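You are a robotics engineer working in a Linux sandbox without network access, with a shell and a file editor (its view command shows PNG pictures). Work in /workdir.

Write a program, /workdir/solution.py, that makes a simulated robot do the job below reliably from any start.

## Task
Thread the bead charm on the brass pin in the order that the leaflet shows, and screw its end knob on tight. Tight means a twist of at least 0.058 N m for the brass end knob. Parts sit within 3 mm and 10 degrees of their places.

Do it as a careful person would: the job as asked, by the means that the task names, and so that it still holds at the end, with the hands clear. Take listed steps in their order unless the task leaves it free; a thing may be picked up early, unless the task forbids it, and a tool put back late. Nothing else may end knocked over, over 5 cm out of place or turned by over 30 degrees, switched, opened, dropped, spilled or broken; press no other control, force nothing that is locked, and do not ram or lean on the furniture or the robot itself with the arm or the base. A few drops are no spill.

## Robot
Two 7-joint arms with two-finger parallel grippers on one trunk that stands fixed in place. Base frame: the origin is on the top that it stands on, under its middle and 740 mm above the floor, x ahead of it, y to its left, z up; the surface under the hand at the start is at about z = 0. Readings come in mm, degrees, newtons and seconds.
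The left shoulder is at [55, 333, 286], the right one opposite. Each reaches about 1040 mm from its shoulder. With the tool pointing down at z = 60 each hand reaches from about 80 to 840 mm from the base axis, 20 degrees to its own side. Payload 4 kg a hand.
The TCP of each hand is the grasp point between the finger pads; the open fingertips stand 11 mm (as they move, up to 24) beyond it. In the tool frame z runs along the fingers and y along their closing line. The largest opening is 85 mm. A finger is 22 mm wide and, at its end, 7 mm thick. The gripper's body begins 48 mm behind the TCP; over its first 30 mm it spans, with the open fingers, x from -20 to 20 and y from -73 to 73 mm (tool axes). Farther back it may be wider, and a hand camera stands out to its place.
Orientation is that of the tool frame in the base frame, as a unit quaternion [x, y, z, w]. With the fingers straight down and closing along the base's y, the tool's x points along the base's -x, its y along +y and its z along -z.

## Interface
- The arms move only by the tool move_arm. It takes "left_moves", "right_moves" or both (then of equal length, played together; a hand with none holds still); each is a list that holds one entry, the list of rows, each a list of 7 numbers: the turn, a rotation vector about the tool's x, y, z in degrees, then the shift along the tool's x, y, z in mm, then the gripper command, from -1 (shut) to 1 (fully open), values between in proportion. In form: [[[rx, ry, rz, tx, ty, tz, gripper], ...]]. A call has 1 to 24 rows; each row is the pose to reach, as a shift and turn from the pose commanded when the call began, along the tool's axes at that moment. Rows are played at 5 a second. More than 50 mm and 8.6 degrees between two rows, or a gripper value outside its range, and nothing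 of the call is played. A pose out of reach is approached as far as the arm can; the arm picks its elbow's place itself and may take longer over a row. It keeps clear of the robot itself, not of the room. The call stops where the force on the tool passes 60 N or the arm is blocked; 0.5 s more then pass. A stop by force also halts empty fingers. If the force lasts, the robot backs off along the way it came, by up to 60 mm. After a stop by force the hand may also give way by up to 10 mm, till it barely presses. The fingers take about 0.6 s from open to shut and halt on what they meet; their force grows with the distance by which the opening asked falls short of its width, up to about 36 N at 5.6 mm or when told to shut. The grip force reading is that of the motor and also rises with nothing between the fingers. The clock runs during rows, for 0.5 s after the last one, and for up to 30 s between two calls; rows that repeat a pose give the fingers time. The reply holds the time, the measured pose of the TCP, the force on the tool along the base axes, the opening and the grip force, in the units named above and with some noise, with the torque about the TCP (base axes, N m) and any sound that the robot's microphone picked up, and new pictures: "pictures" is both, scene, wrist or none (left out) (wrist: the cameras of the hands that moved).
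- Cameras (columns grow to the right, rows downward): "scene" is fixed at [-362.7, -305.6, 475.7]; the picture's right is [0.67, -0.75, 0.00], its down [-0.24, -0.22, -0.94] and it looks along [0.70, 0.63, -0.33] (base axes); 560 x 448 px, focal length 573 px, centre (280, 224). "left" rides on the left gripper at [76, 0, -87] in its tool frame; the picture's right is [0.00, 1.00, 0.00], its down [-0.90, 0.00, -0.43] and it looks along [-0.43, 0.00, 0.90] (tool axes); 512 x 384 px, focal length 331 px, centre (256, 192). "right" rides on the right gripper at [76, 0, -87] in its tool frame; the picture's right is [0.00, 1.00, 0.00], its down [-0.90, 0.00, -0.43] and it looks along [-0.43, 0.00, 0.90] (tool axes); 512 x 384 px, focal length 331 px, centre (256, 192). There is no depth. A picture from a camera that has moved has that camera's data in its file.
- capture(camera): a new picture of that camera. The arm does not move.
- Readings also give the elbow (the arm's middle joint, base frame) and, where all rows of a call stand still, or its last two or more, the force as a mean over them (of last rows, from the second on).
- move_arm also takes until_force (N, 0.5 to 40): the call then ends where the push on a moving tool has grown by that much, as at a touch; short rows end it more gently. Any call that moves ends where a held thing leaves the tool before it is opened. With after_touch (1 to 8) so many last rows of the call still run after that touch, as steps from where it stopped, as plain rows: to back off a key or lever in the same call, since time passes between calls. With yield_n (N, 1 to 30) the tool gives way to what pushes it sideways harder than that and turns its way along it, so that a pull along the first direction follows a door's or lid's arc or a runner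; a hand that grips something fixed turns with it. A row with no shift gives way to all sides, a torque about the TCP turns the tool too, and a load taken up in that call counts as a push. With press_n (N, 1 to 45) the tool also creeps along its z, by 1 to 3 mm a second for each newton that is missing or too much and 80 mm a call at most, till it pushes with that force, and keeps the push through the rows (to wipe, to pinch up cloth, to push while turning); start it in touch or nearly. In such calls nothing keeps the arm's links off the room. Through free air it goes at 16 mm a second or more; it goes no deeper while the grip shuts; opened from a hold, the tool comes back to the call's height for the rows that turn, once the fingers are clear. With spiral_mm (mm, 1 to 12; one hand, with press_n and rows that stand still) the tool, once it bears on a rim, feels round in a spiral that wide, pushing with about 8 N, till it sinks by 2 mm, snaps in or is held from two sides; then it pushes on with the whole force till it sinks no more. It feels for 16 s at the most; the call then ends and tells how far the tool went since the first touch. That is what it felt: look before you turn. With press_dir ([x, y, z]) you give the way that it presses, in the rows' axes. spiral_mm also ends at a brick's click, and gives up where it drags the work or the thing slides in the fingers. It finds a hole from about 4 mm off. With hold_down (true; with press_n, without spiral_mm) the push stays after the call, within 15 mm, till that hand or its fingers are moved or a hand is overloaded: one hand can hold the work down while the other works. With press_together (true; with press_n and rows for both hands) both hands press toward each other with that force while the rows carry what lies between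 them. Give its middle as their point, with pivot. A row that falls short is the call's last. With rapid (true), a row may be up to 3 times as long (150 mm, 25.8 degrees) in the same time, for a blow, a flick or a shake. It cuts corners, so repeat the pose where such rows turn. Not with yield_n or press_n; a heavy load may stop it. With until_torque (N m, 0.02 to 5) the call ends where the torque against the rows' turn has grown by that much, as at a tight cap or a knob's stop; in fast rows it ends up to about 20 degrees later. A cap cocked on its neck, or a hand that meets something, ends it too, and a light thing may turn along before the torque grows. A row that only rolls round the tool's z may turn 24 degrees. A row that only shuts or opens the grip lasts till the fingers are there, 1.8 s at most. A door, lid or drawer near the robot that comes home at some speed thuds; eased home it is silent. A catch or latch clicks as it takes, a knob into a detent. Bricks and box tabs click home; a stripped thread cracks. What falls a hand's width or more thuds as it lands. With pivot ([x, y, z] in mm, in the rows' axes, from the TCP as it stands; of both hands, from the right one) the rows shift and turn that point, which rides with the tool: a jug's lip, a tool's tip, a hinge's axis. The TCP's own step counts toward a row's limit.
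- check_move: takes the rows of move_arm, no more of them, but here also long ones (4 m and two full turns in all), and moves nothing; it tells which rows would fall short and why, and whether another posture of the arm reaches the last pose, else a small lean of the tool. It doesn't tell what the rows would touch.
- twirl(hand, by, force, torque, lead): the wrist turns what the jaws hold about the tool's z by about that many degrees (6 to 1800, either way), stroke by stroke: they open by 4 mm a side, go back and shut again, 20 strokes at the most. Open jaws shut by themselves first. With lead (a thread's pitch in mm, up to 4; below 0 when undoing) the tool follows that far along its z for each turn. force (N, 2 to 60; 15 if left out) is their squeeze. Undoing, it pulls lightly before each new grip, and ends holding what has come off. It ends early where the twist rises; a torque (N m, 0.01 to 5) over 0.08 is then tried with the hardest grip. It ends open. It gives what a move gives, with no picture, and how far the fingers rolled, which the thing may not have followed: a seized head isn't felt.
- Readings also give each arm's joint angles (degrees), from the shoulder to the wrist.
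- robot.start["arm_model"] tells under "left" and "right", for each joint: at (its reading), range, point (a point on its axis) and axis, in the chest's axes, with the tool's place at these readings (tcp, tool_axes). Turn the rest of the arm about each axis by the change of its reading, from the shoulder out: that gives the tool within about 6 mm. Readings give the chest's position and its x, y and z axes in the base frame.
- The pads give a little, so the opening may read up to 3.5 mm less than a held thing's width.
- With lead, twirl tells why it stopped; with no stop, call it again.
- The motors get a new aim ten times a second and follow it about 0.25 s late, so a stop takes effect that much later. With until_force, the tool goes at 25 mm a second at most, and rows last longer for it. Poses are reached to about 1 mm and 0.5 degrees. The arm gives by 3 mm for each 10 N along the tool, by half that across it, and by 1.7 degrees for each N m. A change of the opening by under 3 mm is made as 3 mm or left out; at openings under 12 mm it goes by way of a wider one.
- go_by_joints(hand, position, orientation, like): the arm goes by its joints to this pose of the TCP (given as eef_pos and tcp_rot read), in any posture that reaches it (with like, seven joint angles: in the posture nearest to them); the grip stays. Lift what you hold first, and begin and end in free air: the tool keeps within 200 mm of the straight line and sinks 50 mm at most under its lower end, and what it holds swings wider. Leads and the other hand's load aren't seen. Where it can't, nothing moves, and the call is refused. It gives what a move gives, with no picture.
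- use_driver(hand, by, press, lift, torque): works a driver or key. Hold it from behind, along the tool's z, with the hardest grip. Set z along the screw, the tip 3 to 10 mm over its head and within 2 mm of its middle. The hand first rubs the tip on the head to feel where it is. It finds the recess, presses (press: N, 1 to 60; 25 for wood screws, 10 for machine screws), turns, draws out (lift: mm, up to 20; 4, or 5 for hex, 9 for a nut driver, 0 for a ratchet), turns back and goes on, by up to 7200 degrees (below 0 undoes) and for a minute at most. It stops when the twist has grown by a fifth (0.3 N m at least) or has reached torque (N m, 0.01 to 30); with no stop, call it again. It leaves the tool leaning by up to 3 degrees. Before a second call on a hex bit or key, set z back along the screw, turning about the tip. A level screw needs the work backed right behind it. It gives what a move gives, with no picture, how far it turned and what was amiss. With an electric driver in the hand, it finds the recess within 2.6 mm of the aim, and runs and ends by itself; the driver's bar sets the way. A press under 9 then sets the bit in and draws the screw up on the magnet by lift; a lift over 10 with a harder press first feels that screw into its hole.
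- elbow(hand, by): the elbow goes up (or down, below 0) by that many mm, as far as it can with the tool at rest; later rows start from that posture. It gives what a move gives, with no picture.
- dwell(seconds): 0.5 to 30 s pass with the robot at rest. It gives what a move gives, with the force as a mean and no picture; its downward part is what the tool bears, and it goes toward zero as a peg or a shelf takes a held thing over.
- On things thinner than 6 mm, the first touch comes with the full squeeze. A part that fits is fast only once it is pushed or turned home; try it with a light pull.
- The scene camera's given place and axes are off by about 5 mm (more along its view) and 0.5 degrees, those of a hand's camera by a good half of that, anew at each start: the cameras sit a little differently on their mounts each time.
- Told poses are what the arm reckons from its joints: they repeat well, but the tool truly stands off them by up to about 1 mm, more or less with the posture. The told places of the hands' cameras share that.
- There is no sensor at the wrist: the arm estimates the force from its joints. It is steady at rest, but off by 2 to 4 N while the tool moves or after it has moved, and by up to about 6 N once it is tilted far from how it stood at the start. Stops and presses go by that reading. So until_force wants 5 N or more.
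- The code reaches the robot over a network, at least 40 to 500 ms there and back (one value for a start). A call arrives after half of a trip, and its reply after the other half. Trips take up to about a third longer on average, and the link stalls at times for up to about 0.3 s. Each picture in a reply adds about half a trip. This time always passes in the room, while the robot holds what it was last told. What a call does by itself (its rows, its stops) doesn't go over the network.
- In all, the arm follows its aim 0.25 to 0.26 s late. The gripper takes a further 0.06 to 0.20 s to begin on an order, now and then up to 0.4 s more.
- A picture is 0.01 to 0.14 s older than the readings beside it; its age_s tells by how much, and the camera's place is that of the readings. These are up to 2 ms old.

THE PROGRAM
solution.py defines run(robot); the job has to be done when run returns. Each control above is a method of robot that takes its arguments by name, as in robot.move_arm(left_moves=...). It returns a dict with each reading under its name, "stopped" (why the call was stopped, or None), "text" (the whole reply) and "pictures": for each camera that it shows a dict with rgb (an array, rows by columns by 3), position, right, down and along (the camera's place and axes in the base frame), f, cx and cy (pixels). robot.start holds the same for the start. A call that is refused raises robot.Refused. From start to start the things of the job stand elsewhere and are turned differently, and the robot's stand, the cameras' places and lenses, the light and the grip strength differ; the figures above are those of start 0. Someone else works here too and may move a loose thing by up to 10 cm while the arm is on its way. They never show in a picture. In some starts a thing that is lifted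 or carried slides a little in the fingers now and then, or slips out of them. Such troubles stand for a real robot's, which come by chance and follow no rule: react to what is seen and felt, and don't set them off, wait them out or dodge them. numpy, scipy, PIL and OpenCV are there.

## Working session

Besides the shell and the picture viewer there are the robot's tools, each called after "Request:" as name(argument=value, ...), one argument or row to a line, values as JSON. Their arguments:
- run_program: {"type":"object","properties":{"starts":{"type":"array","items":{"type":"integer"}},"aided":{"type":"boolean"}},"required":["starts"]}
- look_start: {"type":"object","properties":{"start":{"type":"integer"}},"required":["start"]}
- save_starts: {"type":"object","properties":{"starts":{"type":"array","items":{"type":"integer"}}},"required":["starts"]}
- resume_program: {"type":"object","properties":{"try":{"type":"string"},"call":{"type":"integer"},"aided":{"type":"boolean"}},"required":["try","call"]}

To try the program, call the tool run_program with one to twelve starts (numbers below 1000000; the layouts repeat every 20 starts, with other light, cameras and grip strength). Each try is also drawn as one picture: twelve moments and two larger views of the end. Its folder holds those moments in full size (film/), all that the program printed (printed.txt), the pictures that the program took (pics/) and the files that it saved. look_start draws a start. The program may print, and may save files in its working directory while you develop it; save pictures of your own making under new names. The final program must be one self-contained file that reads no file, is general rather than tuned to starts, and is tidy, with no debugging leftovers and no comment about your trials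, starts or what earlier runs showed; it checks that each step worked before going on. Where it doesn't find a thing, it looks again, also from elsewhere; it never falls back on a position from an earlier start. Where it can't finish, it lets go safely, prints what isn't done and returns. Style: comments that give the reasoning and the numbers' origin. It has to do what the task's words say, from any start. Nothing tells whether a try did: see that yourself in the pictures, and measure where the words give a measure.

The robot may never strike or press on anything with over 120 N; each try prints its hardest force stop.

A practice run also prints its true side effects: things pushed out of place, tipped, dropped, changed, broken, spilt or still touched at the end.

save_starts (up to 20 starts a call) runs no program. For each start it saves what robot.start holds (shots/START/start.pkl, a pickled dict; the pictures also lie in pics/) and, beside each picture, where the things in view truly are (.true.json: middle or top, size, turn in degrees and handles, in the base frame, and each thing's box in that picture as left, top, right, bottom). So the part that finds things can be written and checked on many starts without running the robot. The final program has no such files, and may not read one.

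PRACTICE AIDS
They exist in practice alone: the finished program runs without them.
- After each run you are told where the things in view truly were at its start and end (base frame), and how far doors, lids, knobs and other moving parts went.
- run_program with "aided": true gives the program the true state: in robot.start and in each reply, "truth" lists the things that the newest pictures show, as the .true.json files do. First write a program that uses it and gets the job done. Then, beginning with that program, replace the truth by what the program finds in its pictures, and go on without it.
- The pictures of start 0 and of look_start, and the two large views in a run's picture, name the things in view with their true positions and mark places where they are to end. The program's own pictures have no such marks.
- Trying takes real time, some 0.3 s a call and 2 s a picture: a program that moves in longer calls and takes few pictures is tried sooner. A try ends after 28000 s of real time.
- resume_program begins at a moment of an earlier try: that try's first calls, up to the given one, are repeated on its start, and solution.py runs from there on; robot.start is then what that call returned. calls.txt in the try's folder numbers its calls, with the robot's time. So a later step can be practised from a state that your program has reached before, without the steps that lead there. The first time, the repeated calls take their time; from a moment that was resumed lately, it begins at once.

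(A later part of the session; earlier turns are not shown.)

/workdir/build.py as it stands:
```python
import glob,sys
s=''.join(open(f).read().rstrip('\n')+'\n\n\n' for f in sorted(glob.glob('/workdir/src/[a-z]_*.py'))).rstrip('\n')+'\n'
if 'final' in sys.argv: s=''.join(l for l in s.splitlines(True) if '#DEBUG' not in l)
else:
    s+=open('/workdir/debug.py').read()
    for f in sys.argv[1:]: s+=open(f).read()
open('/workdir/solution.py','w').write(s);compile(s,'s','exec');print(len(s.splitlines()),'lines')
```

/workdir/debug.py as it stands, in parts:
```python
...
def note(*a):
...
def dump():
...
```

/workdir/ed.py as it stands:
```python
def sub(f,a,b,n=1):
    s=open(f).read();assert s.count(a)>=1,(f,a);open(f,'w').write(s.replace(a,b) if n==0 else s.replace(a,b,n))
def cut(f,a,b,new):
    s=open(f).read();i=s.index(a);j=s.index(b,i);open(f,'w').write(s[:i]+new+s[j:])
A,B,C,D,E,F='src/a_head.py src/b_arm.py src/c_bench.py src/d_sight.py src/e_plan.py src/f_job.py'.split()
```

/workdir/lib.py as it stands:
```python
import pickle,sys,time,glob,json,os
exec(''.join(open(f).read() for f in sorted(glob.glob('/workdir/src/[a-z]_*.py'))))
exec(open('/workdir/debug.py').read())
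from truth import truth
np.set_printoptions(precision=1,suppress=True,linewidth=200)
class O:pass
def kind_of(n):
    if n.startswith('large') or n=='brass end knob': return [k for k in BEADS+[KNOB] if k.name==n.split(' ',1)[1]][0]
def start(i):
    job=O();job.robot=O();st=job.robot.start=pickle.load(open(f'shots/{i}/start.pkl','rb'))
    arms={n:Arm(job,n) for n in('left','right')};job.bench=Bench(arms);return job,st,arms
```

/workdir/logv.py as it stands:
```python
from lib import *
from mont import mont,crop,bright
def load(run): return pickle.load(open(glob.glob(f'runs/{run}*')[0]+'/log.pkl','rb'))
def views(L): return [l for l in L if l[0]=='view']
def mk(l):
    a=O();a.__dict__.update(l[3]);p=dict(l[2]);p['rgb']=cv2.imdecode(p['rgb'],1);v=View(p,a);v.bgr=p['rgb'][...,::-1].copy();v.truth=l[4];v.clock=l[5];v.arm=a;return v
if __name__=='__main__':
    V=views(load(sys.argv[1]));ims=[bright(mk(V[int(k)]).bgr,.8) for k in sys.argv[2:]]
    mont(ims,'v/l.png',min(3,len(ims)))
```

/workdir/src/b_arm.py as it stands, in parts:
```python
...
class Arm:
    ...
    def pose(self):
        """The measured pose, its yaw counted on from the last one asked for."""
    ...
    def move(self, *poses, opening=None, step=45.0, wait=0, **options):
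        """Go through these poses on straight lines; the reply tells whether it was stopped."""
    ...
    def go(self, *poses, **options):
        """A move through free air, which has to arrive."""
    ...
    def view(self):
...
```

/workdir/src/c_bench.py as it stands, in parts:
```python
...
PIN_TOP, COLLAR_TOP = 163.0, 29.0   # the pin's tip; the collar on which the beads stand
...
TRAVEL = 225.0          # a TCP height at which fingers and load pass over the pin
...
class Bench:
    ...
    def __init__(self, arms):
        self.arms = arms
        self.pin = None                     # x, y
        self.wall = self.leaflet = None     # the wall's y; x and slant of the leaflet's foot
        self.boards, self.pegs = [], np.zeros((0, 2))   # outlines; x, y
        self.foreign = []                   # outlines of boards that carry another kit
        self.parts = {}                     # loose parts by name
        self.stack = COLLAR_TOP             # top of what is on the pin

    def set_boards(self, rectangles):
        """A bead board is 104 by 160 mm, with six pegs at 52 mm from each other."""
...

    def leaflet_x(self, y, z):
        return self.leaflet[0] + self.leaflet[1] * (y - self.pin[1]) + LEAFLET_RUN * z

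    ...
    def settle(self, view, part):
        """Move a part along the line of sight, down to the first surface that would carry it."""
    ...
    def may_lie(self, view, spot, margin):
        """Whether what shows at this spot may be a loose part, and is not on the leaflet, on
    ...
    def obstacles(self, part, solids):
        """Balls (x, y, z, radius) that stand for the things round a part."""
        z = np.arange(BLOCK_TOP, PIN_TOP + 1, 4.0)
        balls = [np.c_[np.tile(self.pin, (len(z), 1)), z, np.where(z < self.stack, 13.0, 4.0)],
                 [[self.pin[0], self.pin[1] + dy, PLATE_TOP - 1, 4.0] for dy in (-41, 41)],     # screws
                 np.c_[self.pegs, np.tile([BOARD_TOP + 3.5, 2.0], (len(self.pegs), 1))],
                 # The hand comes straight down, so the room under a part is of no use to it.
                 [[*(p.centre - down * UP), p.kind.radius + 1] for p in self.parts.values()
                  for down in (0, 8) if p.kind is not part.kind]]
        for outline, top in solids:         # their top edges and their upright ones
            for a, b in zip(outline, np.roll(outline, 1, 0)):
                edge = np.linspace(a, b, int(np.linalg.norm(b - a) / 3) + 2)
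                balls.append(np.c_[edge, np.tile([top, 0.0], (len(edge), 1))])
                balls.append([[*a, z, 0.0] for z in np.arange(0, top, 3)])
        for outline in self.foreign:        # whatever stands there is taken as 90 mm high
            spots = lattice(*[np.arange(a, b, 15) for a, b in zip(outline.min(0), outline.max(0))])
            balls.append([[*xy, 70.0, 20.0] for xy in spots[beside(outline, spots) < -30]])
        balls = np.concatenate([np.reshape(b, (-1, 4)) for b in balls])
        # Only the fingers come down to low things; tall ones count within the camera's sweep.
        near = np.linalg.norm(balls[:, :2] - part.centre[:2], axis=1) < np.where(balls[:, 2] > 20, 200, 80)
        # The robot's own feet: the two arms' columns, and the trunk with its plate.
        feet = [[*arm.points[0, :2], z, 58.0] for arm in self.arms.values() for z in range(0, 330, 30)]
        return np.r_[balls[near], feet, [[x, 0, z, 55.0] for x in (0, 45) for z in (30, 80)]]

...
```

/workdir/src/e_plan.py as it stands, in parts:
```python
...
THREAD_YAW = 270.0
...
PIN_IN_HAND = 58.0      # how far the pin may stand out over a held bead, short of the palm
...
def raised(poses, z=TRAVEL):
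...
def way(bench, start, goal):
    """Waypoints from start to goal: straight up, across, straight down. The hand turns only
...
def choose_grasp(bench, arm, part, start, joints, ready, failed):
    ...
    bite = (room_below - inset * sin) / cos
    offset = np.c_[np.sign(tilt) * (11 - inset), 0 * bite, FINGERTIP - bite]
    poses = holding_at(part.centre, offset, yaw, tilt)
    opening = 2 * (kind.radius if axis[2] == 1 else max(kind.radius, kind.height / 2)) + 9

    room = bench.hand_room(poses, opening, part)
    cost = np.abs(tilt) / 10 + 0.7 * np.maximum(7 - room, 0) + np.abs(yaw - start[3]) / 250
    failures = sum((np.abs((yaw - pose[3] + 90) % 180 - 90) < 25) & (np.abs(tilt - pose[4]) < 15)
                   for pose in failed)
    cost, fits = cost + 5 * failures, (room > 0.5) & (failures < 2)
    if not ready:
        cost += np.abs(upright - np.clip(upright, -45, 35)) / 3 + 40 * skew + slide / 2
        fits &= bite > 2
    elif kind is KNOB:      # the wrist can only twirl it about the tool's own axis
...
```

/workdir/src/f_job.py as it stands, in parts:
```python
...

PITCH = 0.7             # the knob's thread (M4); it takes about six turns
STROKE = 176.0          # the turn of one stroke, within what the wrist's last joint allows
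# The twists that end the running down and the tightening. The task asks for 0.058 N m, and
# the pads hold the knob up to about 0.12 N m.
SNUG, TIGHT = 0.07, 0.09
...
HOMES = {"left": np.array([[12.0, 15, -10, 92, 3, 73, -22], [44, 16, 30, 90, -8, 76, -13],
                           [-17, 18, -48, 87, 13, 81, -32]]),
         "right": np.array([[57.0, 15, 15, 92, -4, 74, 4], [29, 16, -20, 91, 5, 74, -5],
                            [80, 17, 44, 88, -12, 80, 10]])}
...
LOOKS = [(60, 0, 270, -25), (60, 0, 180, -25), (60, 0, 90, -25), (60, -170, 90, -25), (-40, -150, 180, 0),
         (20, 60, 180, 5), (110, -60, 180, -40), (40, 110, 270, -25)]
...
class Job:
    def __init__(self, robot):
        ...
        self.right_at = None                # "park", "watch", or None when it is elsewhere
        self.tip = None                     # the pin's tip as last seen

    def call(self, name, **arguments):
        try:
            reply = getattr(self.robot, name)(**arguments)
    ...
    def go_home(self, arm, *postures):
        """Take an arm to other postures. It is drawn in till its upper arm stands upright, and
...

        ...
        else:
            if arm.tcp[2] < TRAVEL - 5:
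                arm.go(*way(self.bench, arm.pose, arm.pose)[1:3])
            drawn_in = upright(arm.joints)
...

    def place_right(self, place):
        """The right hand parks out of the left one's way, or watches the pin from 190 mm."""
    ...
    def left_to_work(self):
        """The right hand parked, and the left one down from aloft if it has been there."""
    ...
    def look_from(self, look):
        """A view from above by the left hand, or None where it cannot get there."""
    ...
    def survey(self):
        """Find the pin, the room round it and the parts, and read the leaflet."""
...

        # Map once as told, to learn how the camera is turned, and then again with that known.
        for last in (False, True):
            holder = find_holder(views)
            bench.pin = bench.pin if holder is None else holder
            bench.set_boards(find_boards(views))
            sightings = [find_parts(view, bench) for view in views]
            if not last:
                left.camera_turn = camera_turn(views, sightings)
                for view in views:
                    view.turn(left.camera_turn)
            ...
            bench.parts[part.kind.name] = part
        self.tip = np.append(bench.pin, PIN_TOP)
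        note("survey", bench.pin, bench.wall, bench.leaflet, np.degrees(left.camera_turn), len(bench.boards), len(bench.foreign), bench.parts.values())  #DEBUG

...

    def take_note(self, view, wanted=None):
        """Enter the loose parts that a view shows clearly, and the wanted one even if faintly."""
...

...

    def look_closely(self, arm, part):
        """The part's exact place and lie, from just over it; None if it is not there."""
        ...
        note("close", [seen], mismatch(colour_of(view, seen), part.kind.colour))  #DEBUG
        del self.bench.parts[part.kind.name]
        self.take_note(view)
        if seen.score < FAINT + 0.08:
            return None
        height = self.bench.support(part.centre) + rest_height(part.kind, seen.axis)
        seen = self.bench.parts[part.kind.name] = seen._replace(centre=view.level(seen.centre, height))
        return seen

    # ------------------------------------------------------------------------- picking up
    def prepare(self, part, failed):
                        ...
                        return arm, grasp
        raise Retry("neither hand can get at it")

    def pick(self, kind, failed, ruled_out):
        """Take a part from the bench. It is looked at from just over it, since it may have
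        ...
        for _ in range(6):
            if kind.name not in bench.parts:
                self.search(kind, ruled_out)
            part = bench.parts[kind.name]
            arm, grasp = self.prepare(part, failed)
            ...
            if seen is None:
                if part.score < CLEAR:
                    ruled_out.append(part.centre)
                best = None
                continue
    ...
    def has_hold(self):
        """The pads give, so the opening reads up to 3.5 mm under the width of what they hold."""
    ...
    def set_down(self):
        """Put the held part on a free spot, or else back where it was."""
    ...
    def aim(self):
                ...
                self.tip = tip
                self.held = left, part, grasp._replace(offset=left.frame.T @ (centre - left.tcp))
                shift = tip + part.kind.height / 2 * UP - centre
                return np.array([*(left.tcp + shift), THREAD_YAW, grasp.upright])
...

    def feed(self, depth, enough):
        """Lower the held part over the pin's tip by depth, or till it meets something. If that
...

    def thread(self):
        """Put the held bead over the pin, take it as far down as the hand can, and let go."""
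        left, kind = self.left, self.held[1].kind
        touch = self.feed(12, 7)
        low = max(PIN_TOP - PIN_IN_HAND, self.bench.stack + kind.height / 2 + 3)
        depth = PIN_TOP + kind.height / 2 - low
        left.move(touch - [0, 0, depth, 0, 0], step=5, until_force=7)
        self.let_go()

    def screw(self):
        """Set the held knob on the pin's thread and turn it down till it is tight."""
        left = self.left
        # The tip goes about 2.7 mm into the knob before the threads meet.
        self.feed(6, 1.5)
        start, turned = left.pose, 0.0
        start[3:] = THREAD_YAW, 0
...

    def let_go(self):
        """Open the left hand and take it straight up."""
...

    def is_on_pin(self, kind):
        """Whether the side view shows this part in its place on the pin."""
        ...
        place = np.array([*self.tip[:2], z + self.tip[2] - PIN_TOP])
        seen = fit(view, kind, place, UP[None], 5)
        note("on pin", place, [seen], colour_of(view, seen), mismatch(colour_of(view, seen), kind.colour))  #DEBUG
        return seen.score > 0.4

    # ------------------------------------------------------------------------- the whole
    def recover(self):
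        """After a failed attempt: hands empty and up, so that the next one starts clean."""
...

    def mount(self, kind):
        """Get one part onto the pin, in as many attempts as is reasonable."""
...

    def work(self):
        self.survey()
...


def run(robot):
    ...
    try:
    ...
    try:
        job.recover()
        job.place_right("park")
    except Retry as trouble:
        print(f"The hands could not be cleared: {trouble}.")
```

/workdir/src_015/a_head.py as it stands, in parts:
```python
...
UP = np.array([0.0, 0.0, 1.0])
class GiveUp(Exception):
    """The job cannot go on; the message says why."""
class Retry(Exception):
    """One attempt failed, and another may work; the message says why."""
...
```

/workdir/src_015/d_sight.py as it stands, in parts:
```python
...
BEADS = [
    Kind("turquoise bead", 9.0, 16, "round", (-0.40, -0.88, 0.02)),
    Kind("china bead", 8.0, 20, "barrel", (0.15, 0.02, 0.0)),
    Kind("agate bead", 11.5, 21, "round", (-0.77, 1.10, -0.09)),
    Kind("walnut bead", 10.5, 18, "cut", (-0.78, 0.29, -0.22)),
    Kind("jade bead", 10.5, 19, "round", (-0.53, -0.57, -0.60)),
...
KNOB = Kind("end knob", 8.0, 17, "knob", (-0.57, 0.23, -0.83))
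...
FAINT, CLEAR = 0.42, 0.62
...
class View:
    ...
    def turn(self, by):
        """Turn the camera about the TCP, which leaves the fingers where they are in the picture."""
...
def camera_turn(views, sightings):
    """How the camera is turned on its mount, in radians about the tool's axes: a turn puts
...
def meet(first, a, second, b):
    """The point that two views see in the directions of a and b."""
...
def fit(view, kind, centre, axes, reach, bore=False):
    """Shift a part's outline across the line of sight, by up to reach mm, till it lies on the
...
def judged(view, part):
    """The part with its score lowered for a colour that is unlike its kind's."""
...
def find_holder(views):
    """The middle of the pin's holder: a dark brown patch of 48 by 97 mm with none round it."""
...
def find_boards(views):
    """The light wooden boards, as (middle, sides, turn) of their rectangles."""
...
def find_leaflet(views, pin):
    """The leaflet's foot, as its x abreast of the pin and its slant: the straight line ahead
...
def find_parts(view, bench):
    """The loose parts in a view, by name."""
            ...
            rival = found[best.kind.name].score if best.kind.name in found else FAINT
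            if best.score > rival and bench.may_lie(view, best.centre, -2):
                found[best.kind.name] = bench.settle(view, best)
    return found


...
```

```bash
cd /workdir && python3 - <<'E'
from ed import *
sub(F,"            if arm.tcp[2] < TRAVEL - 5:\n                arm.go(*way(self.bench, arm.pose, arm.pose)[1:3])","            if self.bench.pin is not None and arm.tcp[2] < TRAVEL + 30:\n                arm.go(*way(self.bench, arm.pose, arm.pose)[1:3])")
E
sed -n 196,212p runs/015_start20/calls.txt | cut -c1-200
cat > x2.py <<'E'


def run(robot):
    job = Job(robot); L = job.left; L.yaw = 270
    start = L.pose; start[3:] = 270 - STROKE, 0
    print(start)
    for k in range(7):
        L.go(start, opening=26)
        r = job.call("twirl", hand="left", by=-STROKE, force=30, torque=0.09, lead=-PITCH)
        L.yaw -= r["fingers rolled"]
        print(L.pose, L.joints, L.width, r['text'].split('chest axes')[1][60:], r['clock'])
        start[2] += 0.34
        if r['stopped'] or L.width < 20: break
    r = L.move(L.pose + [0, 0, 15, 0, 0], step=3, until_force=6)
    print(r['stopped'], L.pose, L.width)
    job.right.view()
E
python3 build.py x2.py
```

```text
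196 431.0 s capture
197 432.5 s move_arm
198 433.5 s move_arm
199 434.5 s move_arm
200 436.5 s move_arm
201 445.4 s twirl
202 450.2 s move_arm
203 451.7 s move_arm
204 461.2 s twirl
205 466.0 s move_arm
206 467.3 s move_arm
207 476.7 s twirl
208 481.5 s move_arm
209 482.8 s move_arm
210 492.3 s twirl
211 497.1 s move_arm
212 498.4 s move_arm
1374 lines
```

Request:
resume_program(
  try="015_start20",
  call=209,
  aided=true,
)

```text
start 20: the program ran to its end; ended at 538 s after 11 calls; force stops 0; side effects: none; picture: runs/017_start20/film.png
truly, at the start (base frame, mm): large turquoise bead middle [187.0, 131.0, 8.0], turned 49.0 degrees; large china bead middle [322.0, 401.0, 10.0], turned 69.0 degrees; large agate bead middle [473.0, 78.0, 11.0], turned 89.0 degrees; large walnut bead middle [264.0, 217.0, 9.0], turned 175.0 degrees; large jade bead middle [260.0, 174.0, 10.0], turned 163.0 degrees; large amber bead middle [193.0, 242.0, 9.0], turned -79.0 degrees; large obsidian bead middle [220.0, 369.0, 7.0], turned -82.0 degrees; brass end knob middle [472.0, 113.0, 8.0], turned 148.0 degrees; large glass bead middle [278.0, 292.0, 21.0], turned -90.0 degrees; brass bead pin middle [320.0, 183.0, 86.0], turned -90.0 degrees; bead board middle [330.0, 318.0, 8.0], turned -90.0 degrees; large amethyst bead middle [382.0, 344.0, 19.0], turned -90.0 degrees; large quartz bead middle [278.0, 74.0, 21.0], turned -90.0 degrees; bead board middle [330.0, 48.0, 8.0], turned -90.0 degrees; leaflet middle [613.0, 144.0, 133.0], turned -93.0 degrees; bobbin spindle middle [315.0, -186.0, 47.0], turned -90.0 degrees
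truly, at the end (base frame, mm): large turquoise bead middle [320.0, 183.0, 37.0], turned -128.0 degrees; large china bead middle [320.0, 183.0, 55.0], turned -122.0 degrees; large agate bead middle [320.0, 183.0, 75.0], turned 88.0 degrees; large walnut bead middle [320.0, 183.0, 95.0], turned 48.0 degrees; large jade bead middle [320.0, 183.0, 113.0], turned 24.0 degrees; large amber bead middle [320.0, 183.0, 132.0], turned 1.0 degrees; large obsidian bead middle [320.0, 183.0, 149.0], turned 38.0 degrees; brass end knob middle [273.0, -132.0, 9.0], turned -163.0 degrees; large quartz bead middle [278.0, 74.0, 21.0], turned -90.0 degrees; bead board middle [330.0, 48.0, 8.0], turned -90.0 degrees; brass bead pin middle [320.0, 183.0, 86.0], turned -90.0 degrees; large glass bead middle [278.0, 292.0, 21.0], turned -90.0 degrees; bead board middle [330.0, 318.0, 8.0], turned -90.0 degrees; large amethyst bead middle [382.0, 344.0, 19.0], turned -90.0 degrees; axle thumb nut middle [258.0, -184.0, 19.0], turned -90.0 degrees; leaflet middle [613.0, 144.0, 133.0], turned -93.0 degrees
[320.8 179.6 185.4  94.    0. ]
[320.4  180.8  185.7  270.32  -0.08] [  32.7    8.6    3.4  122.5   -0.5   48.9 -119.3] 24.8 s rolled: -176.0
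strokes: 2 500.9
[321.   181.4  186.6  270.16  -0.24] [  32.     8.5    2.7  122.4   -0.3   49.1 -119.3] 25.3 s rolled: -176.0
strokes: 2 519.5
[321.4  180.3  191.5  270.16   0.08] [  31.6    8.     2.3  121.8   -0.4   50.  -119.2] 16.0 s rolled: -176.0
strokes: 2
stopped: it has come off its thread and is still held 535.6
#10 [537.4] move_arm ['heard: thud']
None [321.2  180.4  207.4  270.16   0.08] 26.4
```

```bash
cd /workdir && python3 - <<'E'
from ed import *
# ---- bench / sight: ruled-out places live in the bench
sub(C,"        self.stack = COLLAR_TOP ","        self.mistakes = []                  # faint sightings that a close look has disproved\n        self.stack = COLLAR_TOP ")
sub(C,"for down in (0, 8) if p.kind is not part.kind]]","for down in (0, 8) if np.linalg.norm(p.centre - part.centre) > 12]]")
sub(D,"""            if best.score > rival and bench.may_lie(view, best.centre, -2):
                found[best.kind.name] = bench.settle(view, best)
""","""            disproved = any(p.kind is best.kind and np.linalg.norm(p.centre - best.centre) < 10
                            for p in bench.mistakes)
            if best.score > rival and not disproved and bench.may_lie(view, best.centre, -2):
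                found[best.kind.name] = bench.settle(view, best)
""")
cut(F,"        # Map once as told","        self.tip = np.append","""        # Map once as told, to learn how the camera is turned, and then again with that known.
        self.map_fixtures(views)
        left.camera_turn = camera_turn(views, [find_parts(view, bench) for view in views])
        for view in views:
            view.turn(left.camera_turn)
        self.map_fixtures(views)
        bench.leaflet = find_leaflet(views, bench.pin) or leaflet
        self.take_note(views)
""")
cut(F,"    def take_note(","    def look_closely(",'''    def map_fixtures(self, views):
        holder = find_holder(views)
        self.bench.pin = self.bench.pin if holder is None else holder
        self.bench.set_boards(find_boards(views))

    def take_note(self, views):
        """Enter the loose parts that these views show. A clear sighting overrules an older
        entry, since things may be moved; a faint one only overrules a fainter one."""
        parts = self.bench.parts
        sightings = [part for view in views for part in find_parts(view, self.bench).values()]
        for name, part in {p.kind.name: p for p in sorted(sightings, key=lambda p: p.score)}.items():
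            known = parts.get(name)
            moved = known and np.linalg.norm(known.centre - part.centre) > 7
            if part.kind not in self.done and (not known or moved and part.score > min(CLEAR, known.score)):
                parts[name] = part

    def search(self, kind):
        """Map the job's place anew, and look farther afield till the part shows clearly."""
        self.left_to_work()
        parts = self.bench.parts
        views = [view for view in map(self.look_from, LOOKS[:3]) if view]
        if len(views) == 3:
            self.bench.set_boards(find_boards(views))
        self.take_note(views)
        for look in LOOKS[3:]:
            if kind.name in parts and parts[kind.name].score > CLEAR:
                break
            view = self.look_from(look)
            self.take_note([view] if view else [])
        note("search", [parts.get(kind.name)], len(self.bench.boards), len(self.bench.foreign))  #DEBUG
        if kind.name not in parts:
            raise Retry("it is not to be seen")

''')
cut(F,"        del self.bench.parts[part.kind.name]\n        self.take_note(view)","        height = self.bench.support",'''        there = seen.score > FAINT + 0.08
        if not there and part.score < CLEAR:
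            self.bench.mistakes.append(part)
        del self.bench.parts[part.kind.name]
        self.take_note([view])
        if not there:
            return None
''')
sub(F,"def pick(self, kind, failed, ruled_out):","def pick(self, kind, failed):")
sub(F,"""            if kind.name not in bench.parts:
                self.search(kind, ruled_out)
""","""            if kind.name not in bench.parts or bench.parts[kind.name].score < CLEAR and not best:
                self.search(kind)
""")
sub(F,"""                if part.score < CLEAR:
                    ruled_out.append(part.centre)
""","")
cut(F,"    def screw(self):","    def let_go(",'''    def set_knob(self):
        """Set the held knob on the pin, whose tip goes about 2.7 mm in before the threads meet."""
        self.feed(6, 1.5)
        self.seat, self.turned = self.left.tcp, 0.0

    def stroke(self, by, torque):
        """Turn the knob by one stroke; returns what stopped that, if anything. Each stroke starts
        from the same yaw: left to itself, the wrist would run into its stop and swing the elbow."""
        left = self.left
        if not self.held:
            lead = PITCH * np.clip(self.turned / 360, 0, 6.5)
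            left.go(np.array([*(self.seat - lead * UP), THREAD_YAW + min(by, 0), 0]), opening=26)
        self.held = None
        reply = self.call("twirl", hand="left", by=by, force=30, torque=torque, lead=PITCH * np.sign(by))
        left.yaw -= reply["fingers rolled"]
        self.turned += reply["fingers rolled"]
        stop = reply["stopped"] or ""
        if "nothing" in stop:
            self.seat = None
            raise Retry("it has left the pin")
        return stop

    def tighten(self):
        """Turn the knob down till two strokes have ended on the twist. One that binds early sits
        askew, and one that never binds has missed the thread: both are taken off again."""
        held, stops, torque = self.held or self.last_held, 0, SNUG
        while stops < 2 and self.turned < 10 * 360:
            binds = "twist" in self.stroke(STROKE, torque)
            # A stroke that runs on at the higher twist proves nothing: the pads may be slipping.
            stops = stops + binds if binds or torque == TIGHT else 0
            torque = TIGHT if binds and self.turned > FEWEST_TURNS * 360 else SNUG
        if stops == 2 and self.turned > FEWEST_TURNS * 360:
            return self.let_go()
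        for _ in range(int(self.turned / STROKE) + 3):
            if "come off" in self.stroke(-STROKE, 0.15):
                self.held, self.seat, self.left.grip = held, None, -1.0
                break
        raise Retry("it does not run down the thread as it should")

''')
sub(F,"        held, stops, torque = self.held or self.last_held, 0, SNUG\n","        stops, torque = 0, SNUG\n")
sub(F,"self.held, self.seat, self.left.grip = held, None, -1.0","self.held, self.seat, self.left.grip = self.knob_hold, None, -1.0")
sub(F,"self.seat, self.turned = self.left.tcp, 0.0","self.seat, self.turned, self.knob_hold = self.left.tcp, 0.0, self.held")
sub(F,"        self.tip = None                     # the pin's tip as last seen\n","""        self.tip = None                     # the pin's tip as last seen
        # While the knob is on the pin: the TCP that set it on, its turn since, and how it was held.
        self.seat, self.turned, self.knob_hold = None, 0.0, None
""")
sub(F,"PITCH = 0.7             # the knob's thread (M4); it takes about six turns\n","PITCH = 0.7             # the knob's thread (M4)\nFEWEST_TURNS = 4.5      # it takes about six turns, give or take one for where its thread begins\n")
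cut(F,"    def mount(self","    def work(",'''    def put_on(self, kind, failed):
        """One attempt at a part; False if it has only been moved to where it can be taken better."""
        if self.seat is None:
            self.pick(kind, failed)
            if not self.held[2].ready:
                self.set_down()
                self.left_to_work()
                return False
        if kind is KNOB:
            if self.seat is None:
                self.set_knob()
            self.tighten()
        else:
            self.thread()
        return True

    def mount(self, kind):
        """Get one part onto the pin, in as many attempts as is reasonable."""
        failed = []
        for attempt in range(12):
            try:
                self.recover()
                if self.put_on(kind, failed) and self.is_on_pin(kind):
                    return
            except Retry as trouble:
                print(f"{kind.name}: {trouble}")
                note("RETRY", kind.name, trouble)  #DEBUG
                if attempt % 3 == 2:        # the map may be out of date
                    self.bench.parts.pop(kind.name, None)
        raise GiveUp(f"the {kind.name} could not be put on")

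''')
cut(F,"    def thread(self):","    def set_knob(",'''    def thread(self):
        """Put the held bead over the pin, take it as far down as the hand can, and let go."""
        left, kind = self.left, self.held[1].kind
        try:
            touch = self.feed(12, 7)
        except Retry:
            # A bead that has left the fingers over the pin may well have gone down it.
            if self.has_hold() or np.linalg.norm(left.tcp[:2] - self.tip[:2]) > 30:
                raise
        else:
            low = max(PIN_TOP - PIN_IN_HAND, self.bench.stack + kind.height / 2 + 3)
            left.move(touch - [0, 0, PIN_TOP + kind.height / 2 - low, 0, 0], step=5, until_force=7)
        self.let_go()

''')
sub(F,"""        job.recover()
        job.place_right("park")
""","""        job.recover()
        job.left_to_work()
        job.go_home(job.left, HOMES["left"][0])
""")
sub(F,"""                self.held = left, part, grasp._replace(offset=left.frame.T @ (centre - left.tcp))
""","""                offset = left.frame.T @ (centre - left.tcp)
                self.held = left, part, grasp._replace(offset=offset)
                if part.kind is KNOB and abs(offset[0]) > 3.5:
                    raise Retry("it has slid off the wrist's axis")
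""")
E
python3 build.py; cat > neg.py <<'E'
from logv import *
import re
for run in sys.argv[1:]:
    log=load(run);last=None;tip=None;stack=COLLAR_TOP;n=0;order=BEADS[:7]+[KNOB]
    for k,l in enumerate(log):
        if l[0]=='view':last=l
        if l[0]=='note' and l[1]=='on pin':
            place=np.array(list(map(float,re.search(r'\[(.*?)\]',l[2])[1].split())));v=mk(last)
            name=re.search(r'<(\w+)',l[2])[1];n=[k.name.split()[0] for k in order].index(name);kind=order[n]
            p=fit(v,kind,place,UP[None],5);s=f'{name[:4]} {p.score:.2f} {judged(v,p).score:.2f} d{np.round(p.centre-place,1)}'
            if n<7:
                nx=order[n+1];pl=place+UP*(kind.height+nx.height)/2;q=fit(v,nx,pl,UP[None],5);q2=fit(v,nx,pl,UP[None],2)
                s+=f'   NEG {nx.name[:4]} {q.score:.2f} {judged(v,q).score:.2f} | {q2.score:.2f} {judged(v,q2).score:.2f}'
            print(run,s)
E
python3 neg.py 015_start20 015_start24 015_start25
```

```text
1402 lines
015_start20 turq 0.77 0.77 d[-1.3  0.3  0.3]   NEG chin 0.45 -0.22 | 0.37 -0.90
015_start20 chin 0.61 0.60 d[-1.  -1.1 -1. ]   NEG agat 0.31 -0.22 | 0.25 -0.29
015_start20 agat 0.74 0.73 d[-1.2  0.5  0.6]   NEG waln 0.35 -0.01 | 0.29 -0.15
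015_start20 waln 0.62 0.61 d[-0.8  0.5  0.7]   NEG jade 0.34 -0.28 | 0.28 -0.34
015_start20 jade 0.72 0.72 d[-1.4  0.   0.2]   NEG ambe 0.34 -0.21 | 0.29 -0.25
015_start20 ambe 0.71 0.71 d[-1.2  0.2  0.5]   NEG obsi 0.35 -0.40 | 0.27 -0.44
015_start20 obsi 0.68 0.67 d[-0.6  0.1  0.2]   NEG end  0.23 -0.42 | 0.17 -0.51
015_start20 end 0.62 0.61 d[-0.5  0.1  0.4]
015_start24 turq 0.76 0.76 d[-0.7 -0.4 -0.3]   NEG chin 0.57 0.44 | 0.39 -0.71
015_start24 chin 0.62 0.61 d[-0.6 -0.2 -0.2]   NEG agat 0.36 -0.20 | 0.28 -0.30
015_start24 agat 0.73 0.73 d[-0.8 -0.1 -0.1]   NEG waln 0.30 0.03 | 0.27 -0.16
015_start24 waln 0.64 0.64 d[-0.4  0.4  0.5]   NEG jade 0.32 -0.28 | 0.32 -0.29
015_start24 jade 0.71 0.70 d[-0.6 -0.3 -0.5]   NEG ambe 0.38 -0.17 | 0.32 -0.23
015_start24 ambe 0.72 0.72 d[-0.5 -0.1 -0.2]   NEG obsi 0.35 -0.19 | 0.27 -0.28
015_start25 turq 0.77 0.75 d[-0.6  0.1  0.1]   NEG chin 0.51 -1.16 | 0.45 -2.02
015_start25 chin 0.65 0.64 d[ 0.1 -0.7 -0.7]   NEG agat 0.31 -0.17 | 0.26 -0.21
015_start25 agat 0.73 0.73 d[-1.1 -0.5 -0.5]   NEG waln 0.35 0.10 | 0.29 0.01
015_start25 waln 0.64 0.62 d[ 0.2 -0.1 -0.1]   NEG jade 0.33 -0.23 | 0.24 -0.34
015_start25 jade 0.72 0.72 d[-0.8 -0.4 -0.5]   NEG ambe 0.32 -0.24 | 0.26 -0.28
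015_start25 ambe 0.73 0.72 d[-0.8 -0.2 -0.3]   NEG obsi 0.34 -0.44 | 0.24 -0.54
015_start25 obsi 0.74 0.74 d[-0.1 -0.1 -0.3]   NEG end  0.22 -0.42 | 0.16 -0.48
```

```bash
cd /workdir && python3 - <<'E'
from ed import *
sub(F,"if kind.name not in bench.parts or bench.parts[kind.name].score < CLEAR and not best:","if kind.name not in bench.parts:")
sub(F,"seen = fit(view, kind, place, UP[None], 5)","seen = judged(view, fit(view, kind, place, UP[None], 2.5))")
sub(F,"return seen.score > 0.4\n","return seen.score > 0.35      # the bare pin scores about 0\n")
sub(F,'''        there = seen.score > FAINT + 0.08
        if not there and part.score < CLEAR:
            self.bench.mistakes.append(part)
        del self.bench.parts[part.kind.name]
        self.take_note([view])
        if not there:
            return None
''','''        if seen.score < FAINT + 0.08:
            self.bench.forget(part)
            self.take_note([view])
            return None
        self.take_note([view])
''')
sub(F,'''        raise Retry("neither hand can get at it")''','''        bench.forget(part)
        raise Retry("neither hand can get at it")''')
sub(C,"    def leaflet_x(",'''    def forget(self, part):
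        """Strike a part off the map; if it showed only faintly, do not be taken in by that again."""
        del self.parts[part.kind.name]
        if part.score < CLEAR:
            self.mistakes.append(part)

    def leaflet_x(''')
sub(E,"                   for pose in failed)","                   for pose in failed if np.linalg.norm(pose[:2] - part.centre[:2]) < 25)")
E
cat > xres.py <<'E'


def resumed(robot, n_done, pin, right_at="watch"):
    job = Job(robot); job.left.yaw = 270; job.right.yaw = -78; job.right_at = right_at
    job.bench.pin = np.array(pin, float)
    job.left.go(raised(job.left.pose), opening=85, wait=3)
    robot.start["pictures"] = {n: robot.capture(camera=n)["pictures"][n] for n in ("left", "right")}
    job.done = BEADS[:n_done]; job.bench.stack += sum(k.height for k in job.done)
    job.survey()
    return job
E
cat > x3.py <<'E'
def run(robot):
    try:
        job = resumed(robot, 7, (320, 183))
        job.mount(KNOB)
        job.recover(); job.left_to_work(); job.go_home(job.left, HOMES["left"][0])
    finally:
        dump()
E
python3 build.py xres.py x3.py; tail -3 runs/017_start20/calls.txt
```

```text
1424 lines
218 535.6 s twirl
219 537.4 s move_arm
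220 537.6 s capture
```

View /workdir/runs/017_start20/film.png

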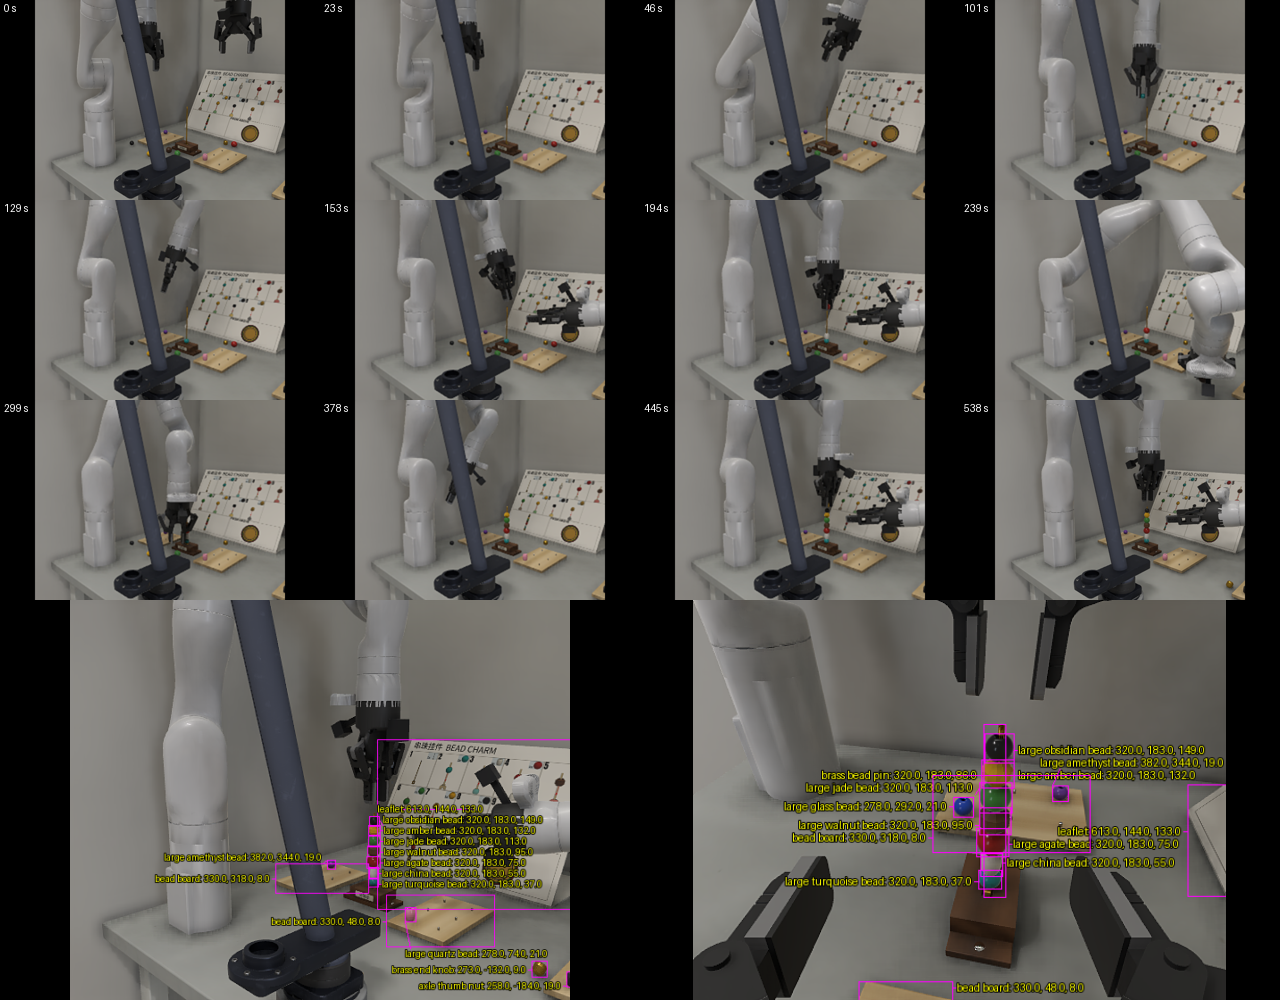

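Request:
resume_program(
  try="017_start20",
  call=220,
  aided=true,
)

```text
start 20: the program crashed; ended at 1507 s after 433 calls; force stops 0; side effects: charm knob is still touched; picture: runs/018_start20/film.png
truly, at the start (base frame, mm): large turquoise bead middle [187.0, 131.0, 8.0], turned 49.0 degrees; large china bead middle [322.0, 401.0, 10.0], turned 69.0 degrees; large agate bead middle [473.0, 78.0, 11.0], turned 89.0 degrees; large walnut bead middle [264.0, 217.0, 9.0], turned 175.0 degrees; large jade bead middle [260.0, 174.0, 10.0], turned 163.0 degrees; large amber bead middle [193.0, 242.0, 9.0], turned -79.0 degrees; large obsidian bead middle [220.0, 369.0, 7.0], turned -82.0 degrees; brass end knob middle [472.0, 113.0, 8.0], turned 148.0 degrees; large glass bead middle [278.0, 292.0, 21.0], turned -90.0 degrees; brass bead pin middle [320.0, 183.0, 86.0], turned -90.0 degrees; bead board middle [330.0, 318.0, 8.0], turned -90.0 degrees; large amethyst bead middle [382.0, 344.0, 19.0], turned -90.0 degrees; large quartz bead middle [278.0, 74.0, 21.0], turned -90.0 degrees; bead board middle [330.0, 48.0, 8.0], turned -90.0 degrees; leaflet middle [613.0, 144.0, 133.0], turned -93.0 degrees; bobbin spindle middle [315.0, -186.0, 47.0], turned -90.0 degrees
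truly, at the end (base frame, mm): large turquoise bead middle [321.0, 183.0, 37.0], turned -128.0 degrees; large china bead middle [321.0, 183.0, 55.0], turned -122.0 degrees; large agate bead middle [320.0, 183.0, 75.0], turned 88.0 degrees; large walnut bead middle [320.0, 183.0, 95.0], turned 48.0 degrees; large jade bead middle [320.0, 183.0, 113.0], turned 24.0 degrees; large amber bead middle [320.0, 183.0, 132.0], turned 1.0 degrees; large obsidian bead middle [320.0, 183.0, 149.0], turned 38.0 degrees; brass end knob middle [319.0, 182.0, 191.0], turned -103.0 degrees; large quartz bead middle [278.0, 74.0, 21.0], turned -90.0 degrees; bead board middle [330.0, 47.0, 8.0], turned -90.0 degrees; brass bead pin middle [320.0, 183.0, 86.0], turned -90.0 degrees; large glass bead middle [278.0, 292.0, 21.0], turned -90.0 degrees; bead board middle [330.0, 318.0, 8.0], turned -90.0 degrees; large amethyst bead middle [382.0, 344.0, 19.0], turned -90.0 degrees; axle thumb nut middle [258.0, -184.0, 19.0], turned -90.0 degrees; leaflet middle [618.0, 145.0, 133.0], turned -93.0 degrees
#33 [648.6] move_arm ['heard: thud', 'stopped in row 4 (left hand): the held thing left the tool; the commanded pose is now the measured one']
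end knob: the left arm did not get through: stopped in row 4 (left hand): the held thing left the tool; the commanded pose is now the measured one
#89 [769.0] twirl ['heard: thud', 'fingers rolled: 176.0']
end knob: it has left the pin
end knob: it does not stay in view
end knob: it does not stay in view
end knob: it does not go over the pin's tip
end knob: it does not go over the pin's tip
end knob: it has slid off the wrist's axis
end knob: it does not go over the pin's tip
end knob: it does not go over the pin's tip
end knob: it does not go over the pin's tip
Traceback (most recent call last):
  File "solution.py", line 1421, in run
    job.mount(KNOB)
    ~~~~~~~~~^^^^^^
  File "solution.py", line 1338, in mount
    raise GiveUp(f"the {kind.name} could not be put on")
<run_path>.GiveUp: the end knob could not be put on
```

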